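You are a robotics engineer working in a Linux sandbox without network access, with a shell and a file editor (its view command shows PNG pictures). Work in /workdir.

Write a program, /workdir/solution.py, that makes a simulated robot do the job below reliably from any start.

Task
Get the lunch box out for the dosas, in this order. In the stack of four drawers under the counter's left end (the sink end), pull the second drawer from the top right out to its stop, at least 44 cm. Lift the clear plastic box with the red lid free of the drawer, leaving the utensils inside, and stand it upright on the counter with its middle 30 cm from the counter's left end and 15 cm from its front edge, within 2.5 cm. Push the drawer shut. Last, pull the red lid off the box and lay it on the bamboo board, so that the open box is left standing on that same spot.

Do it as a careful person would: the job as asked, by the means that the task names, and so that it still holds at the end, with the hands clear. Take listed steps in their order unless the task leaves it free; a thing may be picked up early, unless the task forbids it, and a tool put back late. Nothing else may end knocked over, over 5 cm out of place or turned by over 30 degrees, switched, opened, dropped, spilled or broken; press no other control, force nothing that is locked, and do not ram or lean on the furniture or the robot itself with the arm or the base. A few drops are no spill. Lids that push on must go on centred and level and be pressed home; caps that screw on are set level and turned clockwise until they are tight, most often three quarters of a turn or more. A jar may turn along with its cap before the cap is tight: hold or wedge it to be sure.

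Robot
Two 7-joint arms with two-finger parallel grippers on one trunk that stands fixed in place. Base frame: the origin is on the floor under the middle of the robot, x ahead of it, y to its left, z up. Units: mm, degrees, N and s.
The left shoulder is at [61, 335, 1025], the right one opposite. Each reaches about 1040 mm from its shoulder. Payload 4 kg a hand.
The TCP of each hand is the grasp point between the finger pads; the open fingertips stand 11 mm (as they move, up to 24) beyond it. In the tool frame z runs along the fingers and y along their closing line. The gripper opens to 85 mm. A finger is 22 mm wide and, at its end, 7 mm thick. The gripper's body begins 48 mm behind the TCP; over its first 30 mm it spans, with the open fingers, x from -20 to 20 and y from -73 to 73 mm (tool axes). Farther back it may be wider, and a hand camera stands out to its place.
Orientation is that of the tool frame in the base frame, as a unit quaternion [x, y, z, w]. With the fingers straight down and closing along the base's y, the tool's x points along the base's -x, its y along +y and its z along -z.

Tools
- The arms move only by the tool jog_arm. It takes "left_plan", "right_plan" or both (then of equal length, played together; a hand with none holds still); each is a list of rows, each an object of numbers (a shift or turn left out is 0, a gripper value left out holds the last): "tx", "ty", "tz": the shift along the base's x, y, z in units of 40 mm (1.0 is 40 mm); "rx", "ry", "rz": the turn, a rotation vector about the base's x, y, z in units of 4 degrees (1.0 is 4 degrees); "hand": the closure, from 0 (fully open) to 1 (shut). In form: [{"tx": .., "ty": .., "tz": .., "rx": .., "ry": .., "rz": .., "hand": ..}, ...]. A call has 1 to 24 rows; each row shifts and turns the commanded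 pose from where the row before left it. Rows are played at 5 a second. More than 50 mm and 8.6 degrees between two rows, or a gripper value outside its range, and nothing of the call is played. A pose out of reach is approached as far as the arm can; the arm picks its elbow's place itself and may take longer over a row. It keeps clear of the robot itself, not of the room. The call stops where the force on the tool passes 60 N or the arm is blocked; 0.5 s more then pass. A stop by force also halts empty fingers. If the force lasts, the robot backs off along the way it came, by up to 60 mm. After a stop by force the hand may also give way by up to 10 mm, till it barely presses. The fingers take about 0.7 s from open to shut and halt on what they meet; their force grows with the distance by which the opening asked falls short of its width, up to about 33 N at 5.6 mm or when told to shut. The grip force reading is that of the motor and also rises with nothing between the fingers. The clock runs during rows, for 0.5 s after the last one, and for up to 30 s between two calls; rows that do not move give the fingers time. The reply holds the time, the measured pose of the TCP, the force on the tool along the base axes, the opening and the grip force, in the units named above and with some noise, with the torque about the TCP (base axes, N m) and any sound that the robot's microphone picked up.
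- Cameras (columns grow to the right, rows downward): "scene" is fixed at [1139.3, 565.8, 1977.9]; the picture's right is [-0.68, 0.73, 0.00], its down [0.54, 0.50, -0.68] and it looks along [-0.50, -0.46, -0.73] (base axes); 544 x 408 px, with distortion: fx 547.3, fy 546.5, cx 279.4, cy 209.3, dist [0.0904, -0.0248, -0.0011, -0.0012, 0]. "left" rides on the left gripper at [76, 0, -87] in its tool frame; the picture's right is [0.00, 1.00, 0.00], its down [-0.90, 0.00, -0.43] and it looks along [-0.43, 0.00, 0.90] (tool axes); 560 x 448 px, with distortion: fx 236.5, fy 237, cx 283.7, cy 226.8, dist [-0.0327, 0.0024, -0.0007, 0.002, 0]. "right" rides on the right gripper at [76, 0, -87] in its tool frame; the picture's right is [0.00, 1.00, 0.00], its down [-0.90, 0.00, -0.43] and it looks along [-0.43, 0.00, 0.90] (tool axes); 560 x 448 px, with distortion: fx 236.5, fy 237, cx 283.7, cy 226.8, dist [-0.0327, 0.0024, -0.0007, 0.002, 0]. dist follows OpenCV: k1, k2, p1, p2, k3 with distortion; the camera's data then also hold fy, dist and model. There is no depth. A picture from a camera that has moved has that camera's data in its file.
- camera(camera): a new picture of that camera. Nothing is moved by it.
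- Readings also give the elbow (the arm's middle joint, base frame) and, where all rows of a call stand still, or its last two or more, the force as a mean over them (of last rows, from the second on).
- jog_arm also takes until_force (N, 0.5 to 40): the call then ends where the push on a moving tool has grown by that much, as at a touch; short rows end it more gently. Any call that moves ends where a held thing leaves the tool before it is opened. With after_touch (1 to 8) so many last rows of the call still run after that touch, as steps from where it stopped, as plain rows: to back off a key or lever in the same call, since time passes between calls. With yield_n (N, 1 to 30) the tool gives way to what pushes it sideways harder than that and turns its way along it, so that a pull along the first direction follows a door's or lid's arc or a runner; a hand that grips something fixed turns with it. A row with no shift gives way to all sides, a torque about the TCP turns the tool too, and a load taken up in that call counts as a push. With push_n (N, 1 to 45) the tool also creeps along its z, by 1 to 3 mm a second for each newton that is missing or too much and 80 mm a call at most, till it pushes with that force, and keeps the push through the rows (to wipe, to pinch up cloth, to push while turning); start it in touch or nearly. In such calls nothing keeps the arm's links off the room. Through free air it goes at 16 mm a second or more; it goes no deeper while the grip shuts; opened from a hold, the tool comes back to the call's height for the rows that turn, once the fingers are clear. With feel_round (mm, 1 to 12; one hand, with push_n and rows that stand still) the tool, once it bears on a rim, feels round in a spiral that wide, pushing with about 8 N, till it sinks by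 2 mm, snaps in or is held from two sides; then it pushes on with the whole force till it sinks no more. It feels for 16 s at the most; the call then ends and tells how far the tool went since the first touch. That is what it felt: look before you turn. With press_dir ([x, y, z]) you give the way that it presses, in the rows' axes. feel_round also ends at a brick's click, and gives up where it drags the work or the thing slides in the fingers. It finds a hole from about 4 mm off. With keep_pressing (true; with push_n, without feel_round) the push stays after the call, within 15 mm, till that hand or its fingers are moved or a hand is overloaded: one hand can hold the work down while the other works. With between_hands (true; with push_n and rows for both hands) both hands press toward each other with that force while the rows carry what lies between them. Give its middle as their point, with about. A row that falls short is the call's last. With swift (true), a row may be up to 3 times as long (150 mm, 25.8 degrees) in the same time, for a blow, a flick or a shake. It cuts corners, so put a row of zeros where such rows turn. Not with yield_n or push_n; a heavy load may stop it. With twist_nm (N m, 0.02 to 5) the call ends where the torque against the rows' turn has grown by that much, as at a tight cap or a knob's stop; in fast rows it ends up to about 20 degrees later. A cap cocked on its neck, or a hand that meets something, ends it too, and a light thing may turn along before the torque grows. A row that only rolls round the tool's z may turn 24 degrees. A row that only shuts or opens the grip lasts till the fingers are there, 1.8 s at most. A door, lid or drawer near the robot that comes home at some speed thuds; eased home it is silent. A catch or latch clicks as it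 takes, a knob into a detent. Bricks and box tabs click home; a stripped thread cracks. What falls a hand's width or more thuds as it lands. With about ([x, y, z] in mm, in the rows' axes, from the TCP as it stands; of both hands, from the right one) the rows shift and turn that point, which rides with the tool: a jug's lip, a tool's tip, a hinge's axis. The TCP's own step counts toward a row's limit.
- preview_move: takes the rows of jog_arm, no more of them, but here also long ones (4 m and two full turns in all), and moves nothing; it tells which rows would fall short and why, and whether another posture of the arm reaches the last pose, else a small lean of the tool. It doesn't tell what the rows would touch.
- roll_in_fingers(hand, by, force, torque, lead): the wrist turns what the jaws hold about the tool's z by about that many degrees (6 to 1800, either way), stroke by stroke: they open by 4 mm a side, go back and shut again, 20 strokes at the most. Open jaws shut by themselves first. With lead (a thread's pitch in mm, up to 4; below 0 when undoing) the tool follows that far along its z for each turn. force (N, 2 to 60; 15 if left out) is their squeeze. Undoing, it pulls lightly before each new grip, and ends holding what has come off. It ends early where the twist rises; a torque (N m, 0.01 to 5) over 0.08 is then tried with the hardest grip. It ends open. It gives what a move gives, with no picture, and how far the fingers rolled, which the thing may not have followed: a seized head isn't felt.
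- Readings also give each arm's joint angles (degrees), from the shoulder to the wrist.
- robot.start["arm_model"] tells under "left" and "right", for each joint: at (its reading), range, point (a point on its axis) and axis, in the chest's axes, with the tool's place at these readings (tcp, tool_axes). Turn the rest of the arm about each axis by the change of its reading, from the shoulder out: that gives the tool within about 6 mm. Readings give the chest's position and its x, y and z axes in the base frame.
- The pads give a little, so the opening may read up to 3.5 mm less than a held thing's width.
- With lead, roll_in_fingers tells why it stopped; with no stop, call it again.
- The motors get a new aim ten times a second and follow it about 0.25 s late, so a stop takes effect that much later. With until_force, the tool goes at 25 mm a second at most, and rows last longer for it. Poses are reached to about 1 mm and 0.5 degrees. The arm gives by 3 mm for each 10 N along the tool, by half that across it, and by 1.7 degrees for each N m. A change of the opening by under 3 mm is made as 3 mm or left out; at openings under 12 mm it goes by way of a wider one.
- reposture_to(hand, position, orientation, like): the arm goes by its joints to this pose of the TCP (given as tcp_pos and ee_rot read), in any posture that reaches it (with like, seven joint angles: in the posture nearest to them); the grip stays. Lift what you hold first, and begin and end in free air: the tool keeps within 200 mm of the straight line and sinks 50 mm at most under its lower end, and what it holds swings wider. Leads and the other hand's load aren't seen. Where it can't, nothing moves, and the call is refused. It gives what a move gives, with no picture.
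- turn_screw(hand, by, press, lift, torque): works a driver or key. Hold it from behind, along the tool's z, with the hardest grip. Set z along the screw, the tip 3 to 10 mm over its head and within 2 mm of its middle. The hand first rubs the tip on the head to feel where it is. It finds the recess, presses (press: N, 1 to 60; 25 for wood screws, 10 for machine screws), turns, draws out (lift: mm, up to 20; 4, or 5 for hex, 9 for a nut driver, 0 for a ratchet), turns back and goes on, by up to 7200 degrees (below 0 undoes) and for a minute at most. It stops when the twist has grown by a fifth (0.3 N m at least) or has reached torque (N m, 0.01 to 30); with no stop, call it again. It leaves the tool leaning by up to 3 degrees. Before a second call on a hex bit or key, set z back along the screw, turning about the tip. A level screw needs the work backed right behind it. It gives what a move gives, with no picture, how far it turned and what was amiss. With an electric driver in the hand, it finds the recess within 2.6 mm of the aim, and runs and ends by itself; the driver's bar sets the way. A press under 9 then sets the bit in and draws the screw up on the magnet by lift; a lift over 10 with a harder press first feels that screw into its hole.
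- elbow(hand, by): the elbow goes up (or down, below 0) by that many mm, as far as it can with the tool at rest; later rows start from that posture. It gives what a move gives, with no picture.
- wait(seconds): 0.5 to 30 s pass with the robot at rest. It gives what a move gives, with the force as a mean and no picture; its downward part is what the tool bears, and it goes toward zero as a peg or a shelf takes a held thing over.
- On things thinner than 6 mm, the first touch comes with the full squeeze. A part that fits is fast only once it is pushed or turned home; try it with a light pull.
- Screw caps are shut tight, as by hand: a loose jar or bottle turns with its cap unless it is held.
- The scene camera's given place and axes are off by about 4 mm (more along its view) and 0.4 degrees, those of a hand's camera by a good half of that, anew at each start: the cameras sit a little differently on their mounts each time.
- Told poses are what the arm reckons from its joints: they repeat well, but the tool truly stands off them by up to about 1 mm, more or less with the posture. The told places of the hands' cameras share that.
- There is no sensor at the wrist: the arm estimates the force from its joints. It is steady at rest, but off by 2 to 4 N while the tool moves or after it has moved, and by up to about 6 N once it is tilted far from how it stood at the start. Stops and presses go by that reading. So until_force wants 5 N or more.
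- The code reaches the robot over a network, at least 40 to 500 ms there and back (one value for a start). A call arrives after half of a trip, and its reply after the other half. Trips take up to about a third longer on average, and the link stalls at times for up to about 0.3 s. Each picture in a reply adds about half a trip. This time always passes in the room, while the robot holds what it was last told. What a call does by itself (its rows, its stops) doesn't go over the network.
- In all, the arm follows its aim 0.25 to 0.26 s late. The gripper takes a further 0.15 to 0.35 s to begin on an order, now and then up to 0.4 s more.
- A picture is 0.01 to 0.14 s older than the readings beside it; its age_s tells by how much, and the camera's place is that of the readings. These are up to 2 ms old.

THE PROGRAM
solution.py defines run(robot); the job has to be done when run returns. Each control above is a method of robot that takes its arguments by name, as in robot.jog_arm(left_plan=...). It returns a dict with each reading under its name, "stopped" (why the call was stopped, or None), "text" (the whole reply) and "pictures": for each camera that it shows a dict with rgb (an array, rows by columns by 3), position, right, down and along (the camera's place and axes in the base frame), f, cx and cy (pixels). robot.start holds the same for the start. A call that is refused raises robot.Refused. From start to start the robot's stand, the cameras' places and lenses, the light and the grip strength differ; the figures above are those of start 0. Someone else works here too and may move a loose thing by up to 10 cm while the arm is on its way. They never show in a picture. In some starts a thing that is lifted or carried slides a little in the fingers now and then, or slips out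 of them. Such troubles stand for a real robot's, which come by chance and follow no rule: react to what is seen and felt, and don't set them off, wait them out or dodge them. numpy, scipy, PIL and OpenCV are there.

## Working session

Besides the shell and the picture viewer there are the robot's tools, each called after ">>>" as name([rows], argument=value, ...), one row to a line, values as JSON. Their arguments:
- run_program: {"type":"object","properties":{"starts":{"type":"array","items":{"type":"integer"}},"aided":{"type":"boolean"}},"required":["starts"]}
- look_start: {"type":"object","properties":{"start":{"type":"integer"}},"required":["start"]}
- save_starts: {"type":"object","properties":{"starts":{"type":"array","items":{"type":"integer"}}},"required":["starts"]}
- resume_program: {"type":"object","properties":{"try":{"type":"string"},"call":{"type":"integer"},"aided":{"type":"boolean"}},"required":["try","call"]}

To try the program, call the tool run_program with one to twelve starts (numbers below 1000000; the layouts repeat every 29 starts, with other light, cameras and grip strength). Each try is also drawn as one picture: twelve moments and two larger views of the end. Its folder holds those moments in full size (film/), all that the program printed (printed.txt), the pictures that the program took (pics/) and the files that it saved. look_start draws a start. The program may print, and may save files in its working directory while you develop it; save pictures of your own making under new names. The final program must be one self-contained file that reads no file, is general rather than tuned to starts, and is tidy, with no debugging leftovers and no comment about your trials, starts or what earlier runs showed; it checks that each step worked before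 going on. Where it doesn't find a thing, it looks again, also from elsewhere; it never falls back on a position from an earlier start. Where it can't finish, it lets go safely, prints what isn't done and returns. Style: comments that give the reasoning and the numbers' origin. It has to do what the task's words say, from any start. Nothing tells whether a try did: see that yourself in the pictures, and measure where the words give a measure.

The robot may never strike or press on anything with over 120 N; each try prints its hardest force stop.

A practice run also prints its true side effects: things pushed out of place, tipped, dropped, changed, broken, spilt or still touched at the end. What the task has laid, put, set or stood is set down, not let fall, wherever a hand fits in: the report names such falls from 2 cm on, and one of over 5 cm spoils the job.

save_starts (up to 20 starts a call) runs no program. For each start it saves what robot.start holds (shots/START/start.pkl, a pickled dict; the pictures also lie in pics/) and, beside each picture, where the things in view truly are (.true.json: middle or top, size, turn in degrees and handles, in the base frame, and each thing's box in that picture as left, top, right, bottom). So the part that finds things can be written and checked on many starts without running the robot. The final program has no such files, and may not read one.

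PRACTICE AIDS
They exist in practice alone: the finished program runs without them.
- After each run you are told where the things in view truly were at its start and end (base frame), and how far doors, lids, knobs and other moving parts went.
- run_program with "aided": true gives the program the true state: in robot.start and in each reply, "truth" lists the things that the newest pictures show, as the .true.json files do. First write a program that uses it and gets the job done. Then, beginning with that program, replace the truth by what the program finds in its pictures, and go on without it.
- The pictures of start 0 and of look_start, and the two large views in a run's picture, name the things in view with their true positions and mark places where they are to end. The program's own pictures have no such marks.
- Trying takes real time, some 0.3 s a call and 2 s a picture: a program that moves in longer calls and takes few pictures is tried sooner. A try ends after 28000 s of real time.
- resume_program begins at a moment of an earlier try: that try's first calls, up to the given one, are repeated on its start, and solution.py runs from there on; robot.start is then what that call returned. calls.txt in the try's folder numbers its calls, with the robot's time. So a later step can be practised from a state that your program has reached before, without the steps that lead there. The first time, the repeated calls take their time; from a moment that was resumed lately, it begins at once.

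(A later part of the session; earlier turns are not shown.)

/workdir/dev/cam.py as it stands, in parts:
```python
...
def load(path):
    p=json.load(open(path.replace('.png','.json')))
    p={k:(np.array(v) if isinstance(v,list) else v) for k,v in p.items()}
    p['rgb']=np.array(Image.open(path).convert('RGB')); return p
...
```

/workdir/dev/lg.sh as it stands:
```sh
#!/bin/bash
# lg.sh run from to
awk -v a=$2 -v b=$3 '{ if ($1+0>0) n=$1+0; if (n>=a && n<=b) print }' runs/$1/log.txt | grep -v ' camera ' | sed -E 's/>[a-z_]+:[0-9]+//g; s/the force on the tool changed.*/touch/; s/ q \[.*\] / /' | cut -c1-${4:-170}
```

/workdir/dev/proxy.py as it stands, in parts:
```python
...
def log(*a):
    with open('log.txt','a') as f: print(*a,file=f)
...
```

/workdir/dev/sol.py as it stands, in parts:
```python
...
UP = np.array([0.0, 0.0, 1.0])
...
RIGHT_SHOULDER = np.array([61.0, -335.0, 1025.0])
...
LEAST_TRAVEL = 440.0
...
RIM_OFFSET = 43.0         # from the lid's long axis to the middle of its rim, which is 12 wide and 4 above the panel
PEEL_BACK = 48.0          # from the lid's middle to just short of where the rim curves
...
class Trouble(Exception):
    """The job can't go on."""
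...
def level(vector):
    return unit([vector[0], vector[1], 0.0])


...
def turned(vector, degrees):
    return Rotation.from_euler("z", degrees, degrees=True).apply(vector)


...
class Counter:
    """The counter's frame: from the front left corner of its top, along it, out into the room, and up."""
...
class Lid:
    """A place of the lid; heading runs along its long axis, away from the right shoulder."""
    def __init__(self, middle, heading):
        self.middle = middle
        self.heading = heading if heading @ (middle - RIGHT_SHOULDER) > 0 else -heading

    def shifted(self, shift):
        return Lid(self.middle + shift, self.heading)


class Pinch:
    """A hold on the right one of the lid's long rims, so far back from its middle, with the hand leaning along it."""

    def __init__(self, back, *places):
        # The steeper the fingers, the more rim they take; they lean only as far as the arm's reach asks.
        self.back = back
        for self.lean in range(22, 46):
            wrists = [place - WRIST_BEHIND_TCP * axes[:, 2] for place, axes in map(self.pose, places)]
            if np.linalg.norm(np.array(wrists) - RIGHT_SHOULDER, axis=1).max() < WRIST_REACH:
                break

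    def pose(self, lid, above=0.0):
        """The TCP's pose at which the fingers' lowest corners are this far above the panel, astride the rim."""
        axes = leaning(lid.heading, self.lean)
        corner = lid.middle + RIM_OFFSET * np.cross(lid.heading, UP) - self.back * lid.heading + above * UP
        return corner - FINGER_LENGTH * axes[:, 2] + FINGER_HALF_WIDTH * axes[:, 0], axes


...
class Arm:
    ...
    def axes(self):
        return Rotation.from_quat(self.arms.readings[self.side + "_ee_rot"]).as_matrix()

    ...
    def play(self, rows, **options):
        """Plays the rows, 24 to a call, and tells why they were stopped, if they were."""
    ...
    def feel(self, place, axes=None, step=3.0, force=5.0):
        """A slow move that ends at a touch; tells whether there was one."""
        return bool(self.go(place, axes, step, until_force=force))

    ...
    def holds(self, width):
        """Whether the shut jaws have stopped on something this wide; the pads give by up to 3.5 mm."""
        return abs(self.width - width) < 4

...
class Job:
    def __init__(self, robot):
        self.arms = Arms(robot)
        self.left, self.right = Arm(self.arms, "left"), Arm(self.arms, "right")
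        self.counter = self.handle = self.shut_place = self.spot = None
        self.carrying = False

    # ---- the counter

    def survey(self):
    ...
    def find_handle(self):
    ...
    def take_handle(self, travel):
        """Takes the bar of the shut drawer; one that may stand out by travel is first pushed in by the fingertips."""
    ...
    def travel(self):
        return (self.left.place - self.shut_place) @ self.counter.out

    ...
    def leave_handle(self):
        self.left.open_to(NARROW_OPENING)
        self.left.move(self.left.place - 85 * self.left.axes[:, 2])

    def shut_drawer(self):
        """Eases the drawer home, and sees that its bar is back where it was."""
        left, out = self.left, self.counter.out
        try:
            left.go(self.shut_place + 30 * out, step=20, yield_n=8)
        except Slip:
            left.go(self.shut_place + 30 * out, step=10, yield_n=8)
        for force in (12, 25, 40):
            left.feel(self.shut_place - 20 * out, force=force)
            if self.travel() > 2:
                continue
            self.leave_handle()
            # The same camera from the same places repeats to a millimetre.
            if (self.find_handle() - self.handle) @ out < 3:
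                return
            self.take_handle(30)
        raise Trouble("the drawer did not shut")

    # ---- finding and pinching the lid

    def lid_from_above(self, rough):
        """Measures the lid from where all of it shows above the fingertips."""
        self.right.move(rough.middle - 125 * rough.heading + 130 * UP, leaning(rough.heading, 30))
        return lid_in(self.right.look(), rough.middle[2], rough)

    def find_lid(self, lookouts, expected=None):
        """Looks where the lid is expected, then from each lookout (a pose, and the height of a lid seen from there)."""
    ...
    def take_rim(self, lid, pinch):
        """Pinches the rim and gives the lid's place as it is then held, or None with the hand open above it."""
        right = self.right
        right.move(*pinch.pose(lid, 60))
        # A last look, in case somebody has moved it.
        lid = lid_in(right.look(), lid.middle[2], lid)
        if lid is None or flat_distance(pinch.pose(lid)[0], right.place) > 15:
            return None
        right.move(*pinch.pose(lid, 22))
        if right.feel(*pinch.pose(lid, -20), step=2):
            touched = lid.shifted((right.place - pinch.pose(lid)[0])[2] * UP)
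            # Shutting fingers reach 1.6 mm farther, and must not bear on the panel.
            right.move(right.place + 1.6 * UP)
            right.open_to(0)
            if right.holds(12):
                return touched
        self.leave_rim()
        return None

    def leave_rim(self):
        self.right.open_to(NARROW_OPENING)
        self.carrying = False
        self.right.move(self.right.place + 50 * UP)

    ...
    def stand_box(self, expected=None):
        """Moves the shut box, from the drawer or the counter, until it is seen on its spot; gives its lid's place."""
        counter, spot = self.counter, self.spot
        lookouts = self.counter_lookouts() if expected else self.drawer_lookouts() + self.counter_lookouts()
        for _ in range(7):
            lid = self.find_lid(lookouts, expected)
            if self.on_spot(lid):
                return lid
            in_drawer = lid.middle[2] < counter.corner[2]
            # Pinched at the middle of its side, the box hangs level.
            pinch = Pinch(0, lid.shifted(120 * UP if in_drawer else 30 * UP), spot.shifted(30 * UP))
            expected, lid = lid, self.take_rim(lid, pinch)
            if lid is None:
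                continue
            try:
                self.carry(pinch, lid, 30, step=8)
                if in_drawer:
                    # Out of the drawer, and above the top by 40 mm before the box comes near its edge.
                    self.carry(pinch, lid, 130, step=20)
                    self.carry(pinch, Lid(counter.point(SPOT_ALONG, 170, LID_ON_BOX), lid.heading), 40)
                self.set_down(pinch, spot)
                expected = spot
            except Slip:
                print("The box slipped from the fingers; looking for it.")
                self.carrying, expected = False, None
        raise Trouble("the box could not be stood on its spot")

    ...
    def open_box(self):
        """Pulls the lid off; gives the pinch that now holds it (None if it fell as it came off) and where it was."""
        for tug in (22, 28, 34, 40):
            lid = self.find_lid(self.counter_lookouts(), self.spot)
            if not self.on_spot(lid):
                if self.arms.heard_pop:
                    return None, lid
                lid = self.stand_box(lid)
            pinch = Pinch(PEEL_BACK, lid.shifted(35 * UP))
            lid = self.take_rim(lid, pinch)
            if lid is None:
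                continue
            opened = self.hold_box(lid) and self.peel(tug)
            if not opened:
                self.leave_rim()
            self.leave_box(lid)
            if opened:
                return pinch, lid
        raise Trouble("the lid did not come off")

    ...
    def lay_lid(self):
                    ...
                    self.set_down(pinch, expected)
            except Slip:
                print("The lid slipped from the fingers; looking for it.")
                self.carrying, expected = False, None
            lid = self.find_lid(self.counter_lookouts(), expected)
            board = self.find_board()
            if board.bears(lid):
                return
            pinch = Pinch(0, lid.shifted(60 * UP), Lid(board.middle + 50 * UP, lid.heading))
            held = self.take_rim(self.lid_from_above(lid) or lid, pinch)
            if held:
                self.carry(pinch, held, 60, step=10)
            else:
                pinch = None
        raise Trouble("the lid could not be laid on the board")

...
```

```bash
cd /workdir; cat > dev/inject.py <<'E'

_run2=run
def run(robot):
    p=np.array(robot.start['right_tcp_pos']+robot.start['left_tcp_pos'])
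    case=min(CASES,key=lambda c:np.linalg.norm(np.array(c[0])-p))[1]
    print('CASE',case)
    def drop(arm):
        arm.play([{'hand':0.72}]); arm.play([{'hand':1}]); log('DROPPED'); raise Slip
    st={'n':0,'d':0}
    carry=Job.carry
    def c2(self,*a,**k):
        carry(self,*a,**k); st['n']+=1
        if case=='c%d'%st['n']: drop(self.right)
    Job.carry=c2
    mv=Arm.move
    def m2(self,*a,**k):
        mv(self,*a,**k)
        import inspect
        if case=='pop' and inspect.stack()[1].function=='peel' and not st['d']: st['d']=1; drop(self)
    Arm.move=m2
    go=Arm.go
    def g2(self,place,*a,**k):
        import inspect
        who=inspect.stack()[1].function
        if (case,who) in(('handle','pull_to_stop'),('shut','shut_drawer')) and not st['d']:
            st['d']=1; go(self,(place+self.place)/2,*a,**k); self.play([{'hand':0.65}]); go(self,self.place-30*self.axes[:,2]); self.play([{'hand':1}])
            if case=='handle': raise Slip
        return go(self,place,*a,**k)
    Arm.go=g2
    sd=Job.set_down
    def s2(self,pinch,lid):
        st['s']=st.get('s',0)+1
        if case=='offset' and st['s']==1: lid=Lid(lid.middle+80*self.counter.along+40*self.counter.out,turned(lid.heading,25))
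        if case=='offboard' and st['s']==2: lid=Lid(lid.middle+190*self.counter.out+60*self.counter.along-18*UP+18*UP,lid.heading)
        sd(self,pinch,lid)
    Job.set_down=s2
    _run2(robot)
E
cat > dev/mkinj.py <<'E'
import sys,pickle
cs=[]
for a in sys.argv[1:]:
    s,c=a.split(':'); d=pickle.load(open(f'/workdir/shots/{s}/start.pkl','rb'))
    cs.append((list(d['right_tcp_pos'])+list(d['left_tcp_pos']),c))
open('/workdir/solution.py','w').write(open('/workdir/dev/sol.py').read()+open('/workdir/dev/proxy.py').read()+'\nCASES=%r\n'%cs+open('/workdir/dev/inject.py').read())
E
python3 dev/mkinj.py 200:c1 201:c2 202:c3 203:c4 204:c5 205:c6 206:c7 207:pop 208:handle 209:shut 210:offset 211:offboard
```

```text
(no output)
```

>>> run_program(starts=[200,201,202,203,204,205,206,207,208,209,210,211])

```text
start 200: the program ran to its end; ended at 187 s after 110 calls; force stops 0; side effects: none; picture: runs/028_start200/film.png
truly, at the start (base frame, mm): second left drawer unit drawer middle [842.0, -7.0, 636.0], slid to 0.0 (shut 0.0, open 475.0); counter front strip top [295.0, -519.0, 900.0], turned -128.0 degrees
truly, at the end (base frame, mm): second left drawer unit drawer middle [842.0, -7.0, 636.0], slid to -0.0 (shut 0.0, open 475.0); food box middle [751.0, 22.0, 930.0], turned 177.0 degrees; counter front strip top [295.0, -519.0, 900.0], turned -128.0 degrees; lid middle [715.0, -465.0, 936.0], turned 168.0 degrees; water jug middle [880.0, -165.0, 972.0], turned 72.0 degrees; bamboo board middle [713.0, -471.0, 909.0], turned -128.0 degrees; top left drawer unit drawer middle [842.0, -7.0, 780.0], slid to 0.0 (shut 0.0, open 475.0)
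truly, parts that move: second left drawer unit drawer slides from 0 (shut) to 475 (open) mm: 0 at the start, 0 to 469.2 on the way, -0 at the end; kitchen scale tare button slides from 0 (shut) to 2 (open) mm: -0 at the start, -0 to -0 on the way, -0 at the end; top left drawer unit drawer slides from 0 (shut) to 475 (open) mm: 0 at the start, 0 to 0 on the way, 0 at the end; third left drawer unit drawer slides from 0 (shut) to 475 (open) mm: 0 at the start, 0 to 0 on the way, 0 at the end; left pan cupboard door turns from 0 (shut) to 108 (open) degrees: 0 at the start, 0 to 0 on the way, 0 at the end
CASE c1
The box slipped from the fingers; looking for it.
Done: the open box stands on its spot, the drawer is shut and the lid lies on the board.
spot [746.  20.]

start 201: the program ran to its end; ended at 188 s after 110 calls; force stops 0; side effects: none; picture: runs/028_start201/film.png
truly, at the start (base frame, mm): second left drawer unit drawer middle [855.0, -143.0, 636.0], slid to 0.0 (shut 0.0, open 475.0); counter front strip top [301.0, -645.0, 900.0], turned -129.0 degrees
truly, at the end (base frame, mm): second left drawer unit drawer middle [855.0, -143.0, 636.0], slid to 0.0 (shut 0.0, open 475.0); food box middle [765.0, -112.0, 930.0], turned 167.0 degrees; counter front strip top [301.0, -645.0, 900.0], turned -129.0 degrees; lid middle [721.0, -599.0, 936.0], turned 158.0 degrees; water jug middle [891.0, -301.0, 972.0], turned 71.0 degrees; bamboo board middle [719.0, -604.0, 909.0], turned -129.0 degrees; top left drawer unit drawer middle [855.0, -143.0, 780.0], slid to 0.0 (shut 0.0, open 475.0)
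truly, parts that move: second left drawer unit drawer slides from 0 (shut) to 475 (open) mm: 0 at the start, 0 to 475 on the way, 0 at the end; kitchen scale tare button slides from 0 (shut) to 2 (open) mm: -0 at the start, -0 to -0 on the way, -0 at the end; top left drawer unit drawer slides from 0 (shut) to 475 (open) mm: 0 at the start, 0 to 0 on the way, 0 at the end; third left drawer unit drawer slides from 0 (shut) to 475 (open) mm: 0 at the start, 0 to 0 on the way, 0 at the end; left pan cupboard door turns from 0 (shut) to 108 (open) degrees: 0 at the start, 0 to 0 on the way, 0 at the end; dial turns from 0 (shut) to 355 (open) degrees: 0 at the start, 0 to 0 on the way, 0 at the end
CASE c2
The box slipped from the fingers; looking for it.
Done: the open box stands on its spot, the drawer is shut and the lid lies on the board.
spot [ 759. -112.]

start 202: the program ran to its end; ended at 128 s after 63 calls; force stops 1, the hardest at 60 N; side effects: flour scoop was pushed out of place; picture: runs/028_start202/film.png
truly, at the start (base frame, mm): second left drawer unit drawer middle [845.0, -170.0, 636.0], slid to 0.0 (shut 0.0, open 475.0); counter front strip top [240.0, -610.0, 900.0], turned -135.0 degrees
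truly, at the end (base frame, mm): second left drawer unit drawer middle [511.0, 168.0, 636.0], slid to 475.0 (shut 0.0, open 475.0); food box middle [594.0, 35.0, 647.0], turned -149.0 degrees; counter front strip top [240.0, -610.0, 900.0], turned -135.0 degrees; lid middle [594.0, 35.0, 676.0], turned -149.0 degrees; silicone spatula middle [433.0, 54.0, 623.0], turned -52.0 degrees; flour scoop middle [630.0, 176.0, 638.0], turned -175.0 degrees; top left drawer unit drawer middle [845.0, -170.0, 780.0], slid to -0.0 (shut 0.0, open 475.0); kitchen scale tare button middle [942.0, -161.0, 919.0], slid to -0.0 (shut 0.0, open 2.0); left pan cupboard door middle [443.0, -288.0, 511.0], turned to 0.0 degrees (shut 0.0, open 108.0)
truly, parts that move: second left drawer unit drawer slides from 0 (shut) to 475 (open) mm: 0 at the start, 0 to 475 on the way, 475 at the end; kitchen scale tare button slides from 0 (shut) to 2 (open) mm: -0 at the start, -0 to -0 on the way, -0 at the end; top left drawer unit drawer slides from 0 (shut) to 475 (open) mm: 0 at the start, 0 to 0 on the way, -0 at the end; third left drawer unit drawer slides from 0 (shut) to 475 (open) mm: 0 at the start, 0 to 0 on the way, 0 at the end; left pan cupboard door turns from 0 (shut) to 108 (open) degrees: 0 at the start, 0 to 0 on the way, 0 at the end
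CASE c3
The box slipped from the fingers; looking for it.
Stopped: the right arm was stopped: stopped in row 4 (right hand): the force on the tool passed its limit at 60 N (the readings are from after the stop); the commanded pose is now the measured one. Not done: stand the box on the counter; shut the drawer; pull the lid off and lay it on the board.
spot [ 754. -126.]

start 203: the program ran to its end; ended at 213 s after 121 calls; force stops 0; side effects: none; picture: runs/028_start203/film.png
truly, at the start (base frame, mm): second left drawer unit drawer middle [829.0, -261.0, 636.0], slid to 0.0 (shut 0.0, open 475.0); counter front strip top [178.0, -631.0, 900.0], turned -142.0 degrees
truly, at the end (base frame, mm): second left drawer unit drawer middle [829.0, -261.0, 636.0], slid to 0.0 (shut 0.0, open 475.0); food box middle [745.0, -212.0, 930.0], turned 161.0 degrees; counter front strip top [178.0, -631.0, 900.0], turned -142.0 degrees; water jug middle [829.0, -423.0, 972.0], turned 58.0 degrees; lid middle [588.0, -682.0, 936.0], turned 147.0 degrees; bamboo board middle [595.0, -682.0, 909.0], turned -142.0 degrees; top left drawer unit drawer middle [829.0, -261.0, 780.0], slid to 0.0 (shut 0.0, open 475.0)
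truly, parts that move: second left drawer unit drawer slides from 0 (shut) to 475 (open) mm: 0 at the start, 0 to 475 on the way, 0 at the end; kitchen scale tare button slides from 0 (shut) to 2 (open) mm: -0 at the start, -0 to -0 on the way, -0 at the end; top left drawer unit drawer slides from 0 (shut) to 475 (open) mm: 0 at the start, 0 to 0 on the way, 0 at the end; third left drawer unit drawer slides from 0 (shut) to 475 (open) mm: 0 at the start, 0 to 0 on the way, 0 at the end; left pan cupboard door turns from 0 (shut) to 108 (open) degrees: 0 at the start, 0 to 0 on the way, 0 at the end
CASE c4
The box slipped from the fingers; looking for it.
Done: the open box stands on its spot, the drawer is shut and the lid lies on the board.
spot [ 745. -211.]

start 204: the program ran to its end; ended at 195 s after 114 calls; force stops 0; side effects: none; picture: runs/028_start204/film.png
truly, at the start (base frame, mm): second left drawer unit drawer middle [813.0, -142.0, 636.0], slid to 0.0 (shut 0.0, open 475.0); counter front strip top [201.0, -574.0, 900.0], turned -136.0 degrees
truly, at the end (base frame, mm): second left drawer unit drawer middle [813.0, -142.0, 636.0], slid to -0.0 (shut 0.0, open 475.0); food box middle [729.0, -104.0, 930.0], turned 169.0 degrees; counter front strip top [201.0, -574.0, 900.0], turned -136.0 degrees; water jug middle [829.0, -303.0, 972.0], turned 64.0 degrees; lid middle [620.0, -584.0, 936.0], turned 156.0 degrees; bamboo board middle [621.0, -583.0, 909.0], turned -136.0 degrees; top left drawer unit drawer middle [813.0, -142.0, 780.0], slid to 0.0 (shut 0.0, open 475.0)
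truly, parts that move: second left drawer unit drawer slides from 0 (shut) to 475 (open) mm: 0 at the start, 0 to 475 on the way, -0 at the end; kitchen scale tare button slides from 0 (shut) to 2 (open) mm: -0 at the start, -0 to -0 on the way, -0 at the end; top left drawer unit drawer slides from 0 (shut) to 475 (open) mm: 0 at the start, 0 to 0 on the way, 0 at the end; third left drawer unit drawer slides from 0 (shut) to 475 (open) mm: 0 at the start, 0 to 0 on the way, 0 at the end; left pan cupboard door turns from 0 (shut) to 108 (open) degrees: 0 at the start, 0 to 0 on the way, 0 at the end
CASE c5
The lid slipped from the fingers; looking for it.
Done: the open box stands on its spot, the drawer is shut and the lid lies on the board.
spot [ 723. -101.]

start 205: the program ran to its end; ended at 204 s after 117 calls; force stops 0; side effects: none; picture: runs/028_start205/film.png
truly, at the start (base frame, mm): second left drawer unit drawer middle [864.0, -98.0, 636.0], slid to 0.0 (shut 0.0, open 475.0); counter front strip top [280.0, -566.0, 900.0], turned -133.0 degrees
truly, at the end (base frame, mm): second left drawer unit drawer middle [864.0, -98.0, 636.0], slid to 0.0 (shut 0.0, open 475.0); food box middle [773.0, -62.0, 930.0], turned 171.0 degrees; counter front strip top [280.0, -566.0, 900.0], turned -133.0 degrees; lid middle [702.0, -544.0, 936.0], turned 162.0 degrees; water jug middle [890.0, -258.0, 972.0], turned 67.0 degrees; bamboo board middle [700.0, -551.0, 909.0], turned -133.0 degrees; top left drawer unit drawer middle [864.0, -98.0, 780.0], slid to 0.0 (shut 0.0, open 475.0)
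truly, parts that move: second left drawer unit drawer slides from 0 (shut) to 475 (open) mm: 0 at the start, 0 to 475 on the way, 0 at the end; kitchen scale tare button slides from 0 (shut) to 2 (open) mm: -0 at the start, -0 to -0 on the way, -0 at the end; top left drawer unit drawer slides from 0 (shut) to 475 (open) mm: 0 at the start, 0 to 0 on the way, 0 at the end; third left drawer unit drawer slides from 0 (shut) to 475 (open) mm: 0 at the start, 0 to 0 on the way, 0 at the end; left pan cupboard door turns from 0 (shut) to 108 (open) degrees: 0 at the start, 0 to 0 on the way, 0 at the end; top right drawer unit drawer slides from 0 (shut) to 475 (open) mm: 0 at the start, 0 to 0 on the way, 0 at the end
CASE c6
The lid slipped from the fingers; looking for it.
Done: the open box stands on its spot, the drawer is shut and the lid lies on the board.
spot [771. -62.]

start 206: the program ran to its end; ended at 196 s after 97 calls; force stops 0; side effects: none; picture: runs/028_start206/film.png
truly, at the start (base frame, mm): second left drawer unit drawer middle [873.0, -96.0, 636.0], slid to 0.0 (shut 0.0, open 475.0)
truly, at the end (base frame, mm): second left drawer unit drawer middle [873.0, -96.0, 636.0], slid to 0.0 (shut 0.0, open 475.0); food box middle [782.0, -58.0, 930.0], turned 171.0 degrees; counter front strip top [299.0, -576.0, 900.0], turned -131.0 degrees; water jug middle [902.0, -255.0, 972.0], turned 69.0 degrees; lid middle [711.0, -551.0, 936.0], turned 162.0 degrees; bamboo board middle [718.0, -552.0, 909.0], turned -131.0 degrees; top left drawer unit drawer middle [873.0, -96.0, 780.0], slid to 0.0 (shut 0.0, open 475.0)
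truly, parts that move: second left drawer unit drawer slides from 0 (shut) to 475 (open) mm: 0 at the start, 0 to 475 on the way, 0 at the end; kitchen scale tare button slides from 0 (shut) to 2 (open) mm: -0 at the start, -0 to -0 on the way, -0 at the end; top left drawer unit drawer slides from 0 (shut) to 475 (open) mm: 0 at the start, 0 to 0 on the way, 0 at the end; third left drawer unit drawer slides from 0 (shut) to 475 (open) mm: 0 at the start, 0 to 0 on the way, 0 at the end; left pan cupboard door turns from 0 (shut) to 108 (open) degrees: 0 at the start, 0 to 0 on the way, 0 at the end
CASE c7
The lid slipped from the fingers; looking for it.
Done: the open box stands on its spot, the drawer is shut and the lid lies on the board.
spot [780. -59.]

start 207: the program ran to its end; ended at 251 s after 121 calls; force stops 0; side effects: none; picture: runs/028_start207/film.png
truly, at the start (base frame, mm): second left drawer unit drawer middle [838.0, -12.0, 636.0], slid to 0.0 (shut 0.0, open 475.0)
truly, at the end (base frame, mm): second left drawer unit drawer middle [838.0, -12.0, 636.0], slid to 0.1 (shut 0.0, open 475.0); food box middle [743.0, 20.0, 930.0], turned 176.0 degrees; counter front strip top [293.0, -526.0, 900.0], turned -128.0 degrees; lid middle [742.0, 15.0, 966.0], turned 176.0 degrees; water jug middle [876.0, -170.0, 972.0], turned 72.0 degrees; kitchen scale tare button middle [932.0, 9.0, 919.0], slid to -0.0 (shut 0.0, open 2.0); top left drawer unit drawer middle [838.0, -12.0, 780.0], slid to 0.0 (shut 0.0, open 475.0); kitchen scale middle [1034.0, -1.0, 909.0], turned -128.0 degrees
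truly, parts that move: second left drawer unit drawer slides from 0 (shut) to 475 (open) mm: 0 at the start, 0 to 463.3 on the way, 0.1 at the end; kitchen scale tare button slides from 0 (shut) to 2 (open) mm: -0 at the start, -0 to -0 on the way, -0 at the end; top left drawer unit drawer slides from 0 (shut) to 475 (open) mm: 0 at the start, 0 to 0 on the way, 0 at the end; third left drawer unit drawer slides from 0 (shut) to 475 (open) mm: 0 at the start, 0 to 0 on the way, 0 at the end; left pan cupboard door turns from 0 (shut) to 108 (open) degrees: 0 at the start, 0 to 0 on the way, 0 at the end
CASE pop
Stopped: the lid did not come off. Not done: pull the lid off and lay it on the board.
spot [739.  14.]

start 208: the program ran to its end; ended at 212 s after 119 calls; force stops 0; side effects: none; picture: runs/028_start208/film.png
truly, at the start (base frame, mm): second left drawer unit drawer middle [835.0, -97.0, 636.0], slid to 0.0 (shut 0.0, open 475.0)
truly, at the end (base frame, mm): second left drawer unit drawer middle [835.0, -97.0, 636.0], slid to -0.0 (shut 0.0, open 475.0); food box middle [745.0, -69.0, 930.0], turned 170.0 degrees; counter front strip top [259.0, -576.0, 900.0], turned -132.0 degrees; lid middle [676.0, -546.0, 936.0], turned 161.0 degrees; water jug middle [863.0, -256.0, 972.0], turned 68.0 degrees; bamboo board middle [678.0, -552.0, 909.0], turned -132.0 degrees; top left drawer unit drawer middle [835.0, -97.0, 780.0], slid to 0.0 (shut 0.0, open 475.0)
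truly, parts that move: second left drawer unit drawer slides from 0 (shut) to 475 (open) mm: 0 at the start, 0 to 475 on the way, -0 at the end; kitchen scale tare button slides from 0 (shut) to 2 (open) mm: -0 at the start, -0 to -0 on the way, -0 at the end; top left drawer unit drawer slides from 0 (shut) to 475 (open) mm: 0 at the start, 0 to 0 on the way, 0 at the end; third left drawer unit drawer slides from 0 (shut) to 475 (open) mm: 0 at the start, 0 to 0 on the way, 0 at the end; left pan cupboard door turns from 0 (shut) to 108 (open) degrees: 0 at the start, 0 to 0 on the way, 0 at the end
CASE handle
Done: the open box stands on its spot, the drawer is shut and the lid lies on the board.
spot [740. -66.]

start 209: the program ran to its end; ended at 116 s after 58 calls; force stops 0; side effects: none; picture: runs/028_start209/film.png
truly, at the start (base frame, mm): second left drawer unit drawer middle [876.0, -151.0, 636.0], slid to 0.0 (shut 0.0, open 475.0); counter front strip top [286.0, -611.0, 900.0], turned -133.0 degrees
truly, at the end (base frame, mm): second left drawer unit drawer middle [876.0, -151.0, 636.0], slid to -0.0 (shut 0.0, open 475.0); food box middle [787.0, -115.0, 930.0], turned 167.0 degrees; lid middle [787.0, -115.0, 959.0], turned 167.0 degrees; top left drawer unit drawer middle [876.0, -151.0, 780.0], slid to 0.0 (shut 0.0, open 475.0); third left drawer unit drawer middle [876.0, -151.0, 492.0], slid to 0.0 (shut 0.0, open 475.0); water jug middle [900.0, -311.0, 972.0], turned 67.0 degrees; kitchen scale tare button middle [972.0, -139.0, 919.0], slid to -0.0 (shut 0.0, open 2.0)
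truly, parts that move: second left drawer unit drawer slides from 0 (shut) to 475 (open) mm: 0 at the start, 0 to 475 on the way, -0 at the end; kitchen scale tare button slides from 0 (shut) to 2 (open) mm: -0 at the start, -0 to -0 on the way, -0 at the end; top left drawer unit drawer slides from 0 (shut) to 475 (open) mm: 0 at the start, 0 to 0 on the way, 0 at the end; third left drawer unit drawer slides from 0 (shut) to 475 (open) mm: 0 at the start, 0 to 0 on the way, 0 at the end; left pan cupboard door turns from 0 (shut) to 108 (open) degrees: 0 at the start, 0 to 0 on the way, 0 at the end
CASE shut
Stopped: the drawer did not shut. Not done: shut the drawer; pull the lid off and lay it on the board.
spot [ 783. -113.]

start 210: the program ran to its end; ended at 186 s after 108 calls; force stops 0; side effects: none; picture: runs/028_start210/film.png
truly, at the start (base frame, mm): second left drawer unit drawer middle [839.0, -26.0, 636.0], slid to 0.0 (shut 0.0, open 475.0); counter front strip top [284.0, -528.0, 900.0], turned -129.0 degrees
truly, at the end (base frame, mm): second left drawer unit drawer middle [839.0, -26.0, 636.0], slid to 0.0 (shut 0.0, open 475.0); food box middle [748.0, 11.0, 930.0], turned 177.0 degrees; counter front strip top [284.0, -528.0, 900.0], turned -129.0 degrees; lid middle [704.0, -480.0, 936.0], turned 167.0 degrees; water jug middle [874.0, -184.0, 972.0], turned 71.0 degrees; bamboo board middle [702.0, -487.0, 909.0], turned -129.0 degrees; top left drawer unit drawer middle [839.0, -26.0, 780.0], slid to 0.0 (shut 0.0, open 475.0)
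truly, parts that move: second left drawer unit drawer slides from 0 (shut) to 475 (open) mm: 0 at the start, 0 to 470.2 on the way, 0 at the end; kitchen scale tare button slides from 0 (shut) to 2 (open) mm: -0 at the start, -0 to -0 on the way, -0 at the end; top left drawer unit drawer slides from 0 (shut) to 475 (open) mm: 0 at the start, 0 to 0 on the way, 0 at the end; third left drawer unit drawer slides from 0 (shut) to 475 (open) mm: 0 at the start, 0 to 0 on the way, 0 at the end; left pan cupboard door turns from 0 (shut) to 108 (open) degrees: 0 at the start, 0 to 0 on the way, 0 at the end
CASE offset
Done: the open box stands on its spot, the drawer is shut and the lid lies on the board.
spot [744.   6.]

start 211: the program ran to its end; ended at 215 s after 121 calls; force stops 0; side effects: none; picture: runs/028_start211/film.png
truly, at the start (base frame, mm): second left drawer unit drawer middle [853.0, -55.0, 636.0], slid to 0.0 (shut 0.0, open 475.0); counter front strip top [305.0, -565.0, 900.0], turned -128.0 degrees
truly, at the end (base frame, mm): second left drawer unit drawer middle [853.0, -55.0, 636.0], slid to -0.0 (shut 0.0, open 475.0); food box middle [757.0, -29.0, 930.0], turned 174.0 degrees; counter front strip top [305.0, -565.0, 900.0], turned -128.0 degrees; lid middle [720.0, -516.0, 936.0], turned 164.0 degrees; water jug middle [890.0, -213.0, 972.0], turned 72.0 degrees; bamboo board middle [722.0, -518.0, 909.0], turned -128.0 degrees; top left drawer unit drawer middle [853.0, -55.0, 780.0], slid to 0.0 (shut 0.0, open 475.0)
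truly, parts that move: second left drawer unit drawer slides from 0 (shut) to 475 (open) mm: 0 at the start, 0 to 475 on the way, -0 at the end; kitchen scale tare button slides from 0 (shut) to 2 (open) mm: -0 at the start, -0 to -0 on the way, -0 at the end; top left drawer unit drawer slides from 0 (shut) to 475 (open) mm: 0 at the start, 0 to 0 on the way, 0 at the end; third left drawer unit drawer slides from 0 (shut) to 475 (open) mm: 0 at the start, 0 to 0 on the way, 0 at the end; left pan cupboard door turns from 0 (shut) to 108 (open) degrees: 0 at the start, 0 to 0 on the way, 0 at the end
CASE offboard
Done: the open box stands on its spot, the drawer is shut and the lid lies on the board.
spot [757. -27.]
```

```bash
cd /workdir; echo ---202; dev/lg.sh 028_start202 44 64 150; echo ---209; dev/lg.sh 028_start209 46 60 150; echo ---207; dev/lg.sh 028_start207 76 100 130
```

```text
---202
44 t96 g2:920>m2:909 R [400.5, 100.4, 1044.7] F [-0.6, 0.1, 0.3] w 33.9 
45 t98 g2:920>m2:909 R [398.4, 100.3, 934.9] F [0.1, 0.2, 0.5] w 33.9 
47 t101 g2:920>m2:909 R [484.0, -26.7, 802.8] F [0.6, 0.2, 0.8] w 33.9 
49 t103 g2:920>m2:909 R [605.4, 11.7, 771.0] F [-25.8, 4.3, 14.4] w 32.3 
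51 t105 open_to:458 R [606.1, 12.2, 770.3] F [-26.6, 4.1, 13.8] w 32.3 
52 t108 g2:920>m2:909 R [498.8, -39.0, 797.1] F [-0.7, 0.3, -0.6] w 33.9 
54 t110 g2:920>m2:909 R [605.7, 12.0, 770.5] F [-27.2, 4.5, 13.7] w 32.3 
56 t112 open_to:458 R [606.1, 12.1, 770.2] F [-26.5, 4.3, 13.4] w 32.3 
57 t113 g2:920>m2:909 R [499.7, -39.4, 797.9] F [0.7, 0.8, -1.3] w 33.9 
59 t116 g2:920>m2:909 R [582.2, -9.2, 771.2] F [-1.3, 0.5, -0.3] w 33.9 
      ! ['stops so far: 1, the hardest at 60 N', 'stopped in row 4 (right hand): the force on the tool passed its limit at 60 N (the readings are from
60 t117 open_to:458 R [577.3, -2.4, 771.3] F [-4.5, 7.2, -0.7] w 54.7 
      ! ['stops so far: 1, the hardest at 60 N']
61 t121 g2:920 R [558.3, -25.4, 836.1] F [-0.1, 1.4, -1.2] w 56.0 {'until_force': 10}
      ! ['stops so far: 1, the hardest at 60 N']
62 t123 open_to:458 L [332.0, 348.3, 658.9] F [2.1, 1.0, 4.0] w 33.3 
      ! ['stops so far: 1, the hardest at 60 N']
63 t128 g2:920 L [321.7, 404.3, 697.6] F [1.9, 1.3, 4.3] w 33.3 {'until_force': 10}
      ! ['stops so far: 1, the hardest at 60 N']
---209
47 t92 g2:918 L [508.8, 197.7, 659.6] F [-2.4, 2.2, -1.7] w 11.5 {'yield_n': 8}
48 t93 g2:918 L [510.1, 198.2, 660.1] F [-0.5, 2.0, -1.1] w 30.5 
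49 t94 g2:918 L [504.3, 222.7, 676.7] F [1.2, 0.8, -1.5] w 30.5 
50 t96 g2:918 L [504.5, 222.8, 676.7] F [1.3, 1.4, -1.0] w 0.0 
51 t99 g2:920 L [675.1, 49.1, 677.0] F [-0.1, 3.7, 3.8] w 0.0 {'yield_n': 8}
52 t101 g2:920 L [681.5, 39.6, 671.3] F [-1.0, 2.1, 0.3] w 0.0 {'until_force': 12}
      ! ['heard: click', "stopped in row 7 (left hand): touch
53 t103 g2:920 L [682.3, 39.9, 671.5] F [-0.9, 3.2, 1.5] w 0.0 {'until_force': 25}
      ! ["stopped in row 5 (left hand): touch
54 t105 g2:920 L [681.6, 40.3, 670.8] F [-0.8, 4.4, 2.8] w 0.0 {'until_force': 40}
      ! ["stopped in row 7 (left hand): touch
55 t106 open_to:458 R [661.5, -84.9, 1086.7] F [2.8, 1.2, 0.1] w 55.5 
56 t110 g2:920 R [627.0, -77.6, 1146.6] F [1.7, 0.6, -0.1] w 55.5 {'until_force': 10}
57 t112 open_to:458 L [681.6, 40.3, 670.7] F [-0.2, 1.7, -0.1] w 22.0 
58 t116 g2:920 L [669.8, 95.4, 711.1] F [1.6, 1.7, -0.4] w 22.0 {'until_force': 10}
---207
76 t167 g2:920>m2:909 R [693.1, -23.2, 1026.3] F [0.5, -0.6, -0.8] w 12.0 
77 t168 drop:900>m2:911 R [693.4, -22.8, 1026.1] F [0.7, -0.4, -1.1] w 23.7 
78 t170 drop:900>m2:911 R [692.8, -22.8, 1026.7] F [0.6, -0.7, 0.1] w 0.0 
DROPPED
79 t172 press_down:465 L [691.3, 20.3, 922.6] F [2.8, -0.6, 5.0] w 77.6 {'push_n': 5}
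80 t174 open_to:458 R [693.1, -22.8, 1026.5] F [0.5, -0.9, 0.1] w 34.0 
81 t176 g2:920>m2:909 R [693.1, -23.0, 1075.7] F [-1.2, 0.2, 1.2] w 34.0 
82 t178 open_to:458 L [691.2, 21.0, 922.7] F [2.2, 1.7, 2.5] w 85.3 
83 t180 g2:920>m2:909 L [625.6, 23.4, 927.7] F [4.2, 1.7, 1.2] w 85.3 
84 t182 g2:920>m2:909 L [480.7, 30.0, 1044.4] F [3.0, 0.5, 0.1] w 85.3 
85 t184 open_to:458 R [693.2, -22.8, 1076.5] F [0.2, -0.9, -1.3] w 34.0 
86 t186 g2:920>m2:909 R [613.7, 20.5, 1097.3] F [1.4, -1.1, -0.3] w 34.0 
88 t188 g2:920>m2:909 R [693.3, -21.7, 1057.3] F [1.4, 0.5, -1.8] w 34.0 
90 t191 g2:920>m2:909 R [691.4, -21.3, 1024.9] F [0.6, -0.6, -0.4] w 34.0 
91 t196 g2:920 R [691.8, -21.7, 993.4] F [-1.6, -0.7, 1.4] w 34.0 {'until_force': 5.0}
      ! ["stopped in row 20 (right hand): touch
92 t197 g2:920>m2:909 R [691.5, -21.9, 994.0] F [-2.4, 0.1, -0.2] w 34.0 
93 t199 open_to:458 R [691.6, -21.9, 994.4] F [-2.3, 0.1, -0.2] w 0.0 
94 t200 open_to:458 R [691.6, -21.9, 994.3] F [-2.4, 0.0, -0.1] w 34.0 
95 t202 g2:920>m2:909 R [691.5, -21.7, 1045.3] F [0.2, -0.2, -0.5] w 34.0 
96 t203 open_to:458 R [691.4, -21.5, 1044.9] F [0.2, -0.1, -0.2] w 34.0 
97 t205 g2:920>m2:909 R [613.7, 20.4, 1097.1] F [1.6, -0.8, 1.2] w 34.0 
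99 t207 g2:920>m2:909 R [692.9, -21.8, 1056.9] F [-0.1, 0.2, 1.6] w 34.0 
```

```bash
cd /workdir; ls runs/028_start202/pics runs/028_start207/pics | tr '\n' ' '; cat dev/mont.py | head -20; dev/lg.sh 028_start207 100 125 130 | grep -E 'until|w 0.0|w 12'
```

```text
runs/028_start202/pics: 000_left.json 000_left.png 000_right.json 000_right.png 000_scene.json 000_scene.png 006_right.json 006_right.png 008_right.json 008_right.png 011_right.json 011_right.png 016_left.json 016_left.png 018_left.json 018_left.png 036_right.json 036_right.png 038_right.json 038_right.png 041_right.json 041_right.png 059_right.json 059_right.png 062_right.json 062_right.png 064_right.json 064_right.png 068_right.json 068_right.png 070_right.json 070_right.png 074_right.json 074_right.png  runs/028_start207/pics: 000_left.json 000_left.png 000_right.json 000_right.png 000_scene.json 000_scene.png 006_right.json 006_right.png 008_right.json 008_right.png 011_right.json 011_right.png 016_left.json 016_left.png 018_left.json 018_left.png 036_right.json 036_right.png 039_right.json 039_right.png 041_right.json 041_right.png 059_right.json 059_right.png 067_left.json 067_left.png 069_left.json 069_left.png 073_right.json 073_right.png 081_right.json 081_right.png 083_right.json 083_right.png 110_right.json 110_right.png 112_right.json 112_right.png 122_right.json 122_right.png 124_right.json 124_right.png 135_right.json 135_right.png 137_right.json 137_right.png import sys,glob
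from PIL import Image, ImageDraw
# mont.py out cols scale files...
out,cols,sc=sys.argv[1],int(sys.argv[2]),float(sys.argv[3]); fs=sys.argv[4:]
W,H=int(560*sc),int(448*sc)
M=Image.new('RGB',(W*cols,H*((len(fs)+cols-1)//cols)))
for i,f in enumerate(fs):
    im=Image.open(f).convert('RGB'); k=min(W/im.width,H/im.height)
    im=im.resize((int(im.width*k),int(im.height*k)),Image.LANCZOS)
    ImageDraw.Draw(im).text((3,3),f.replace('runs/','').replace('pics/',''),fill=(255,255,0))
    M.paste(im,(W*(i%cols),H*(i//cols)))
M.save(out)
102 t214 g2:920 R [692.2, -23.3, 993.1] F [0.1, -0.3, 1.4] w 34.0 {'until_force': 5.0}
104 t217 open_to:458 R [692.0, -23.3, 994.7] F [-0.8, -0.3, -0.1] w 0.0 
113 t234 g2:920 R [690.5, -22.6, 993.2] F [-0.2, -0.7, 2.3] w 34.0 {'until_force': 5.0}
115 t237 open_to:458 R [690.6, -22.4, 994.2] F [0.3, 0.7, 1.2] w 0.0 
119 t246 g2:920 R [663.1, -20.3, 1108.2] F [0.3, 0.3, -1.9] w 56.0 {'until_force': 10}
121 t251 g2:920 L [416.7, 33.0, 1070.4] F [3.3, 0.2, 1.6] w 85.3 {'until_force': 10}
```

```bash
cd /workdir; python3 dev/mont.py /tmp/m.png 3 0.8 runs/028_start202/pics/{059,062,064}_right.png runs/028_start207/pics/{083,110,112}_right.png
```

```text
(no output)
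```

View /tmp/m.png

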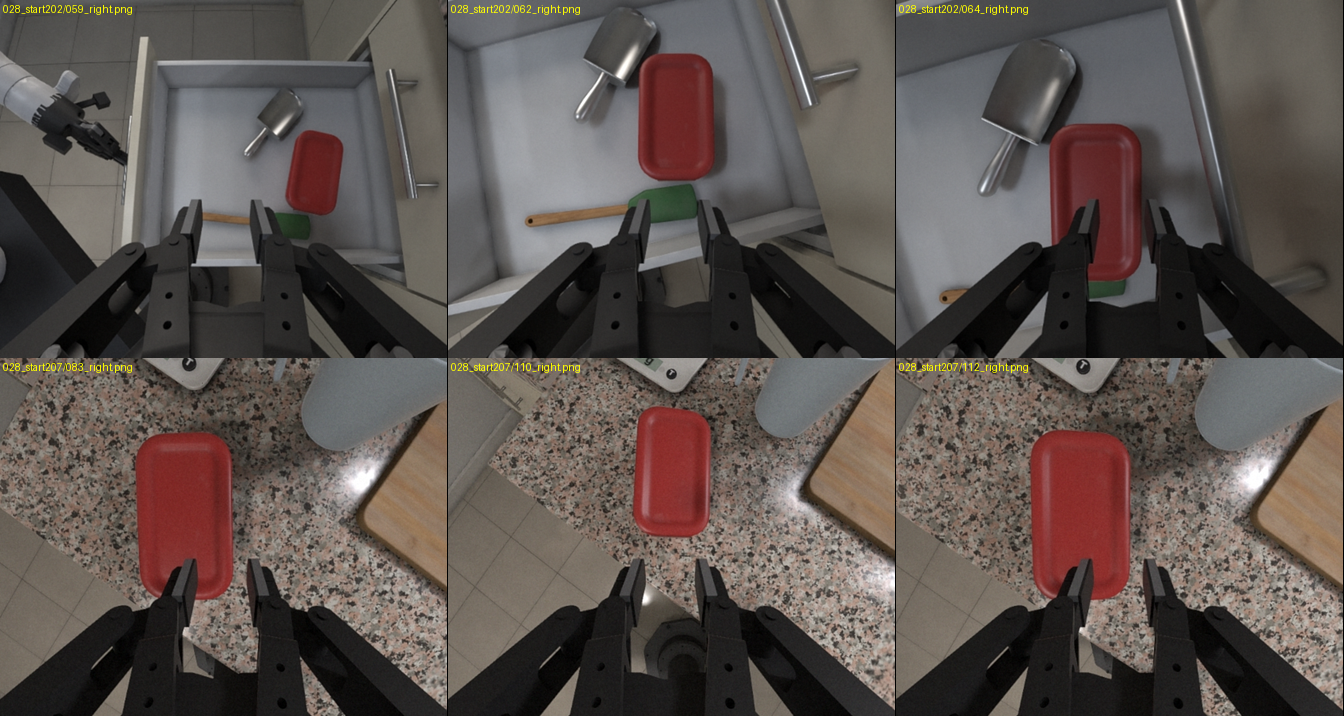

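```bash
cd /workdir; cp dev/sol.py dev/sol_v2.py; python3 - <<'E'
s=open('dev/sol.py').read()
def rep(a,b,n=1):
    global s
    assert s.count(a)==n,(a,s.count(a))
    s=s.replace(a,b)
rep('''    """A hold on the right one of the lid's long rims, so far back from its middle, with the hand leaning along it."""

    def __init__(self, back, *places):
        # The steeper the fingers, the more rim they take; they lean only as far as the arm's reach asks.
        self.back = back
''','''    """A hold on the lid's right (side 1) or left (-1) rim, so far back from its middle, the hand leaning along it."""

    def __init__(self, side, back, *places):
        self.side, self.back = side, back
        # The steeper the fingers, the more rim they take; they lean only as far as the arm's reach asks.
''')
rep('''        corner = lid.middle + RIM_OFFSET * np.cross(lid.heading, UP) - self.back * lid.heading + above * UP
''','''        corner = lid.middle + self.side * RIM_OFFSET * lid.rightward - self.back * lid.heading + above * UP
''')
rep('''        self.heading = heading if heading @ (middle - RIGHT_SHOULDER) > 0 else -heading
''','''        self.heading = heading if heading @ (middle - RIGHT_SHOULDER) > 0 else -heading
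        self.rightward = np.cross(self.heading, UP)
''')
rep('''        self.carrying = False

    # ---- the counter''','''        self.carrying = False
        self.side = 1  # of the lid, where it is pinched next

    # ---- the counter''')
rep('''            if right.holds(12):
                return touched
        self.leave_rim()
''','''            if right.holds(12):
                return touched
        # Of a lid that lies aslant, the fingers miss the lower rim; the other one stands out all the more.
        self.side = -pinch.side
        self.leave_rim()
''')
rep('''            # Pinched at the middle of its side, the box hangs level.
            pinch = Pinch(0, lid.shifted(120 * UP if in_drawer else 30 * UP), spot.shifted(30 * UP))
''','''            # In the drawer, the rim toward its middle leaves the hand most room.
            inward = (self.handle + LEAST_TRAVEL / 2 * counter.out - lid.middle) @ lid.rightward
            side = np.sign(inward) if in_drawer and abs(inward) > 50 else self.side
            # Pinched at the middle of its side, the box hangs level.
            pinch = Pinch(side, 0, lid.shifted(120 * UP if in_drawer else 30 * UP), spot.shifted(30 * UP))
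''')
rep("Pinch(PEEL_BACK, lid.shifted(35 * UP))","Pinch(self.side, PEEL_BACK, lid.shifted(35 * UP))")
rep("Pinch(0, lid.shifted(60 * UP),","Pinch(self.side, 0, lid.shifted(60 * UP),")
a=s.index("    def shut_drawer(self):"); b=s.index("    # ---- finding and pinching")
s=s[:a]+'''    def push_home(self):
        """Pushes briskly up to the last 40 mm and eases the drawer home from there, harder only if its catch asks."""
        left, out = self.left, self.counter.out
        if self.travel() > 40:
            try:
                left.go(self.shut_place + 40 * out, step=20, yield_n=8)
            except Slip:
                left.feel(self.shut_place + 40 * out, step=5, force=25)
        for force in (12, 25, 40):
            left.feel(self.shut_place - 20 * out, force=force)
            if self.travel() < 2:
                return

    def shut_drawer(self):
        for _ in range(3):
            self.push_home()
            self.leave_handle()
            # The same camera from the same places repeats to a millimetre.
            gap = (self.find_handle() - self.handle) @ self.counter.out
            if gap < 3:
                return
            self.take_handle(gap + 10)
        raise Trouble("the drawer did not shut")

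'''+s[b:]
open('dev/sol.py','w').write(s)

s=open('dev/inject.py').read()
s=s.replace("'shut','shut_drawer'","'shut','push_home'")
s=s.replace("    Job.set_down=s2\n","""    Job.set_down=s2
    ob=Job.open_box
    def o2(self):
        if case=='leftrim': self.side=-1
        return ob(self)
    Job.open_box=o2
    ph=Job.push_home
    def p2(self):
        st['p']=st.get('p',0)+1
        if case=='ajar' and st['p']==1: self.left.go(self.shut_place+18*self.counter.out,step=20,yield_n=8); return
        ph(self)
    Job.push_home=p2
    fb=Job.find_board
    def f2(self):
        st['b']=st.get('b',0)+1
        if case=='board' and st['b']==1:
            c=self.counter; self.counter=Counter(c.corner,c.out); b=fb(self)
            sh=-90*c.along+40*c.out; b.middle=b.middle+sh; b.hull=b.hull+sh[:2].astype(np.float32)
            b.wood=np.roll(b.wood,(-22,10),(0,1)); b.bare=np.roll(b.bare,(-22,10),(0,1)); return b
        return fb(self)
    Job.find_board=f2
""")
open('dev/inject.py','w').write(s)
E
python3 dev/mkinj.py 200:leftrim 202:c3 203:pop 205:c3 207:pop 208:ajar 209:shut 210:board
```

```text
(no output)
```

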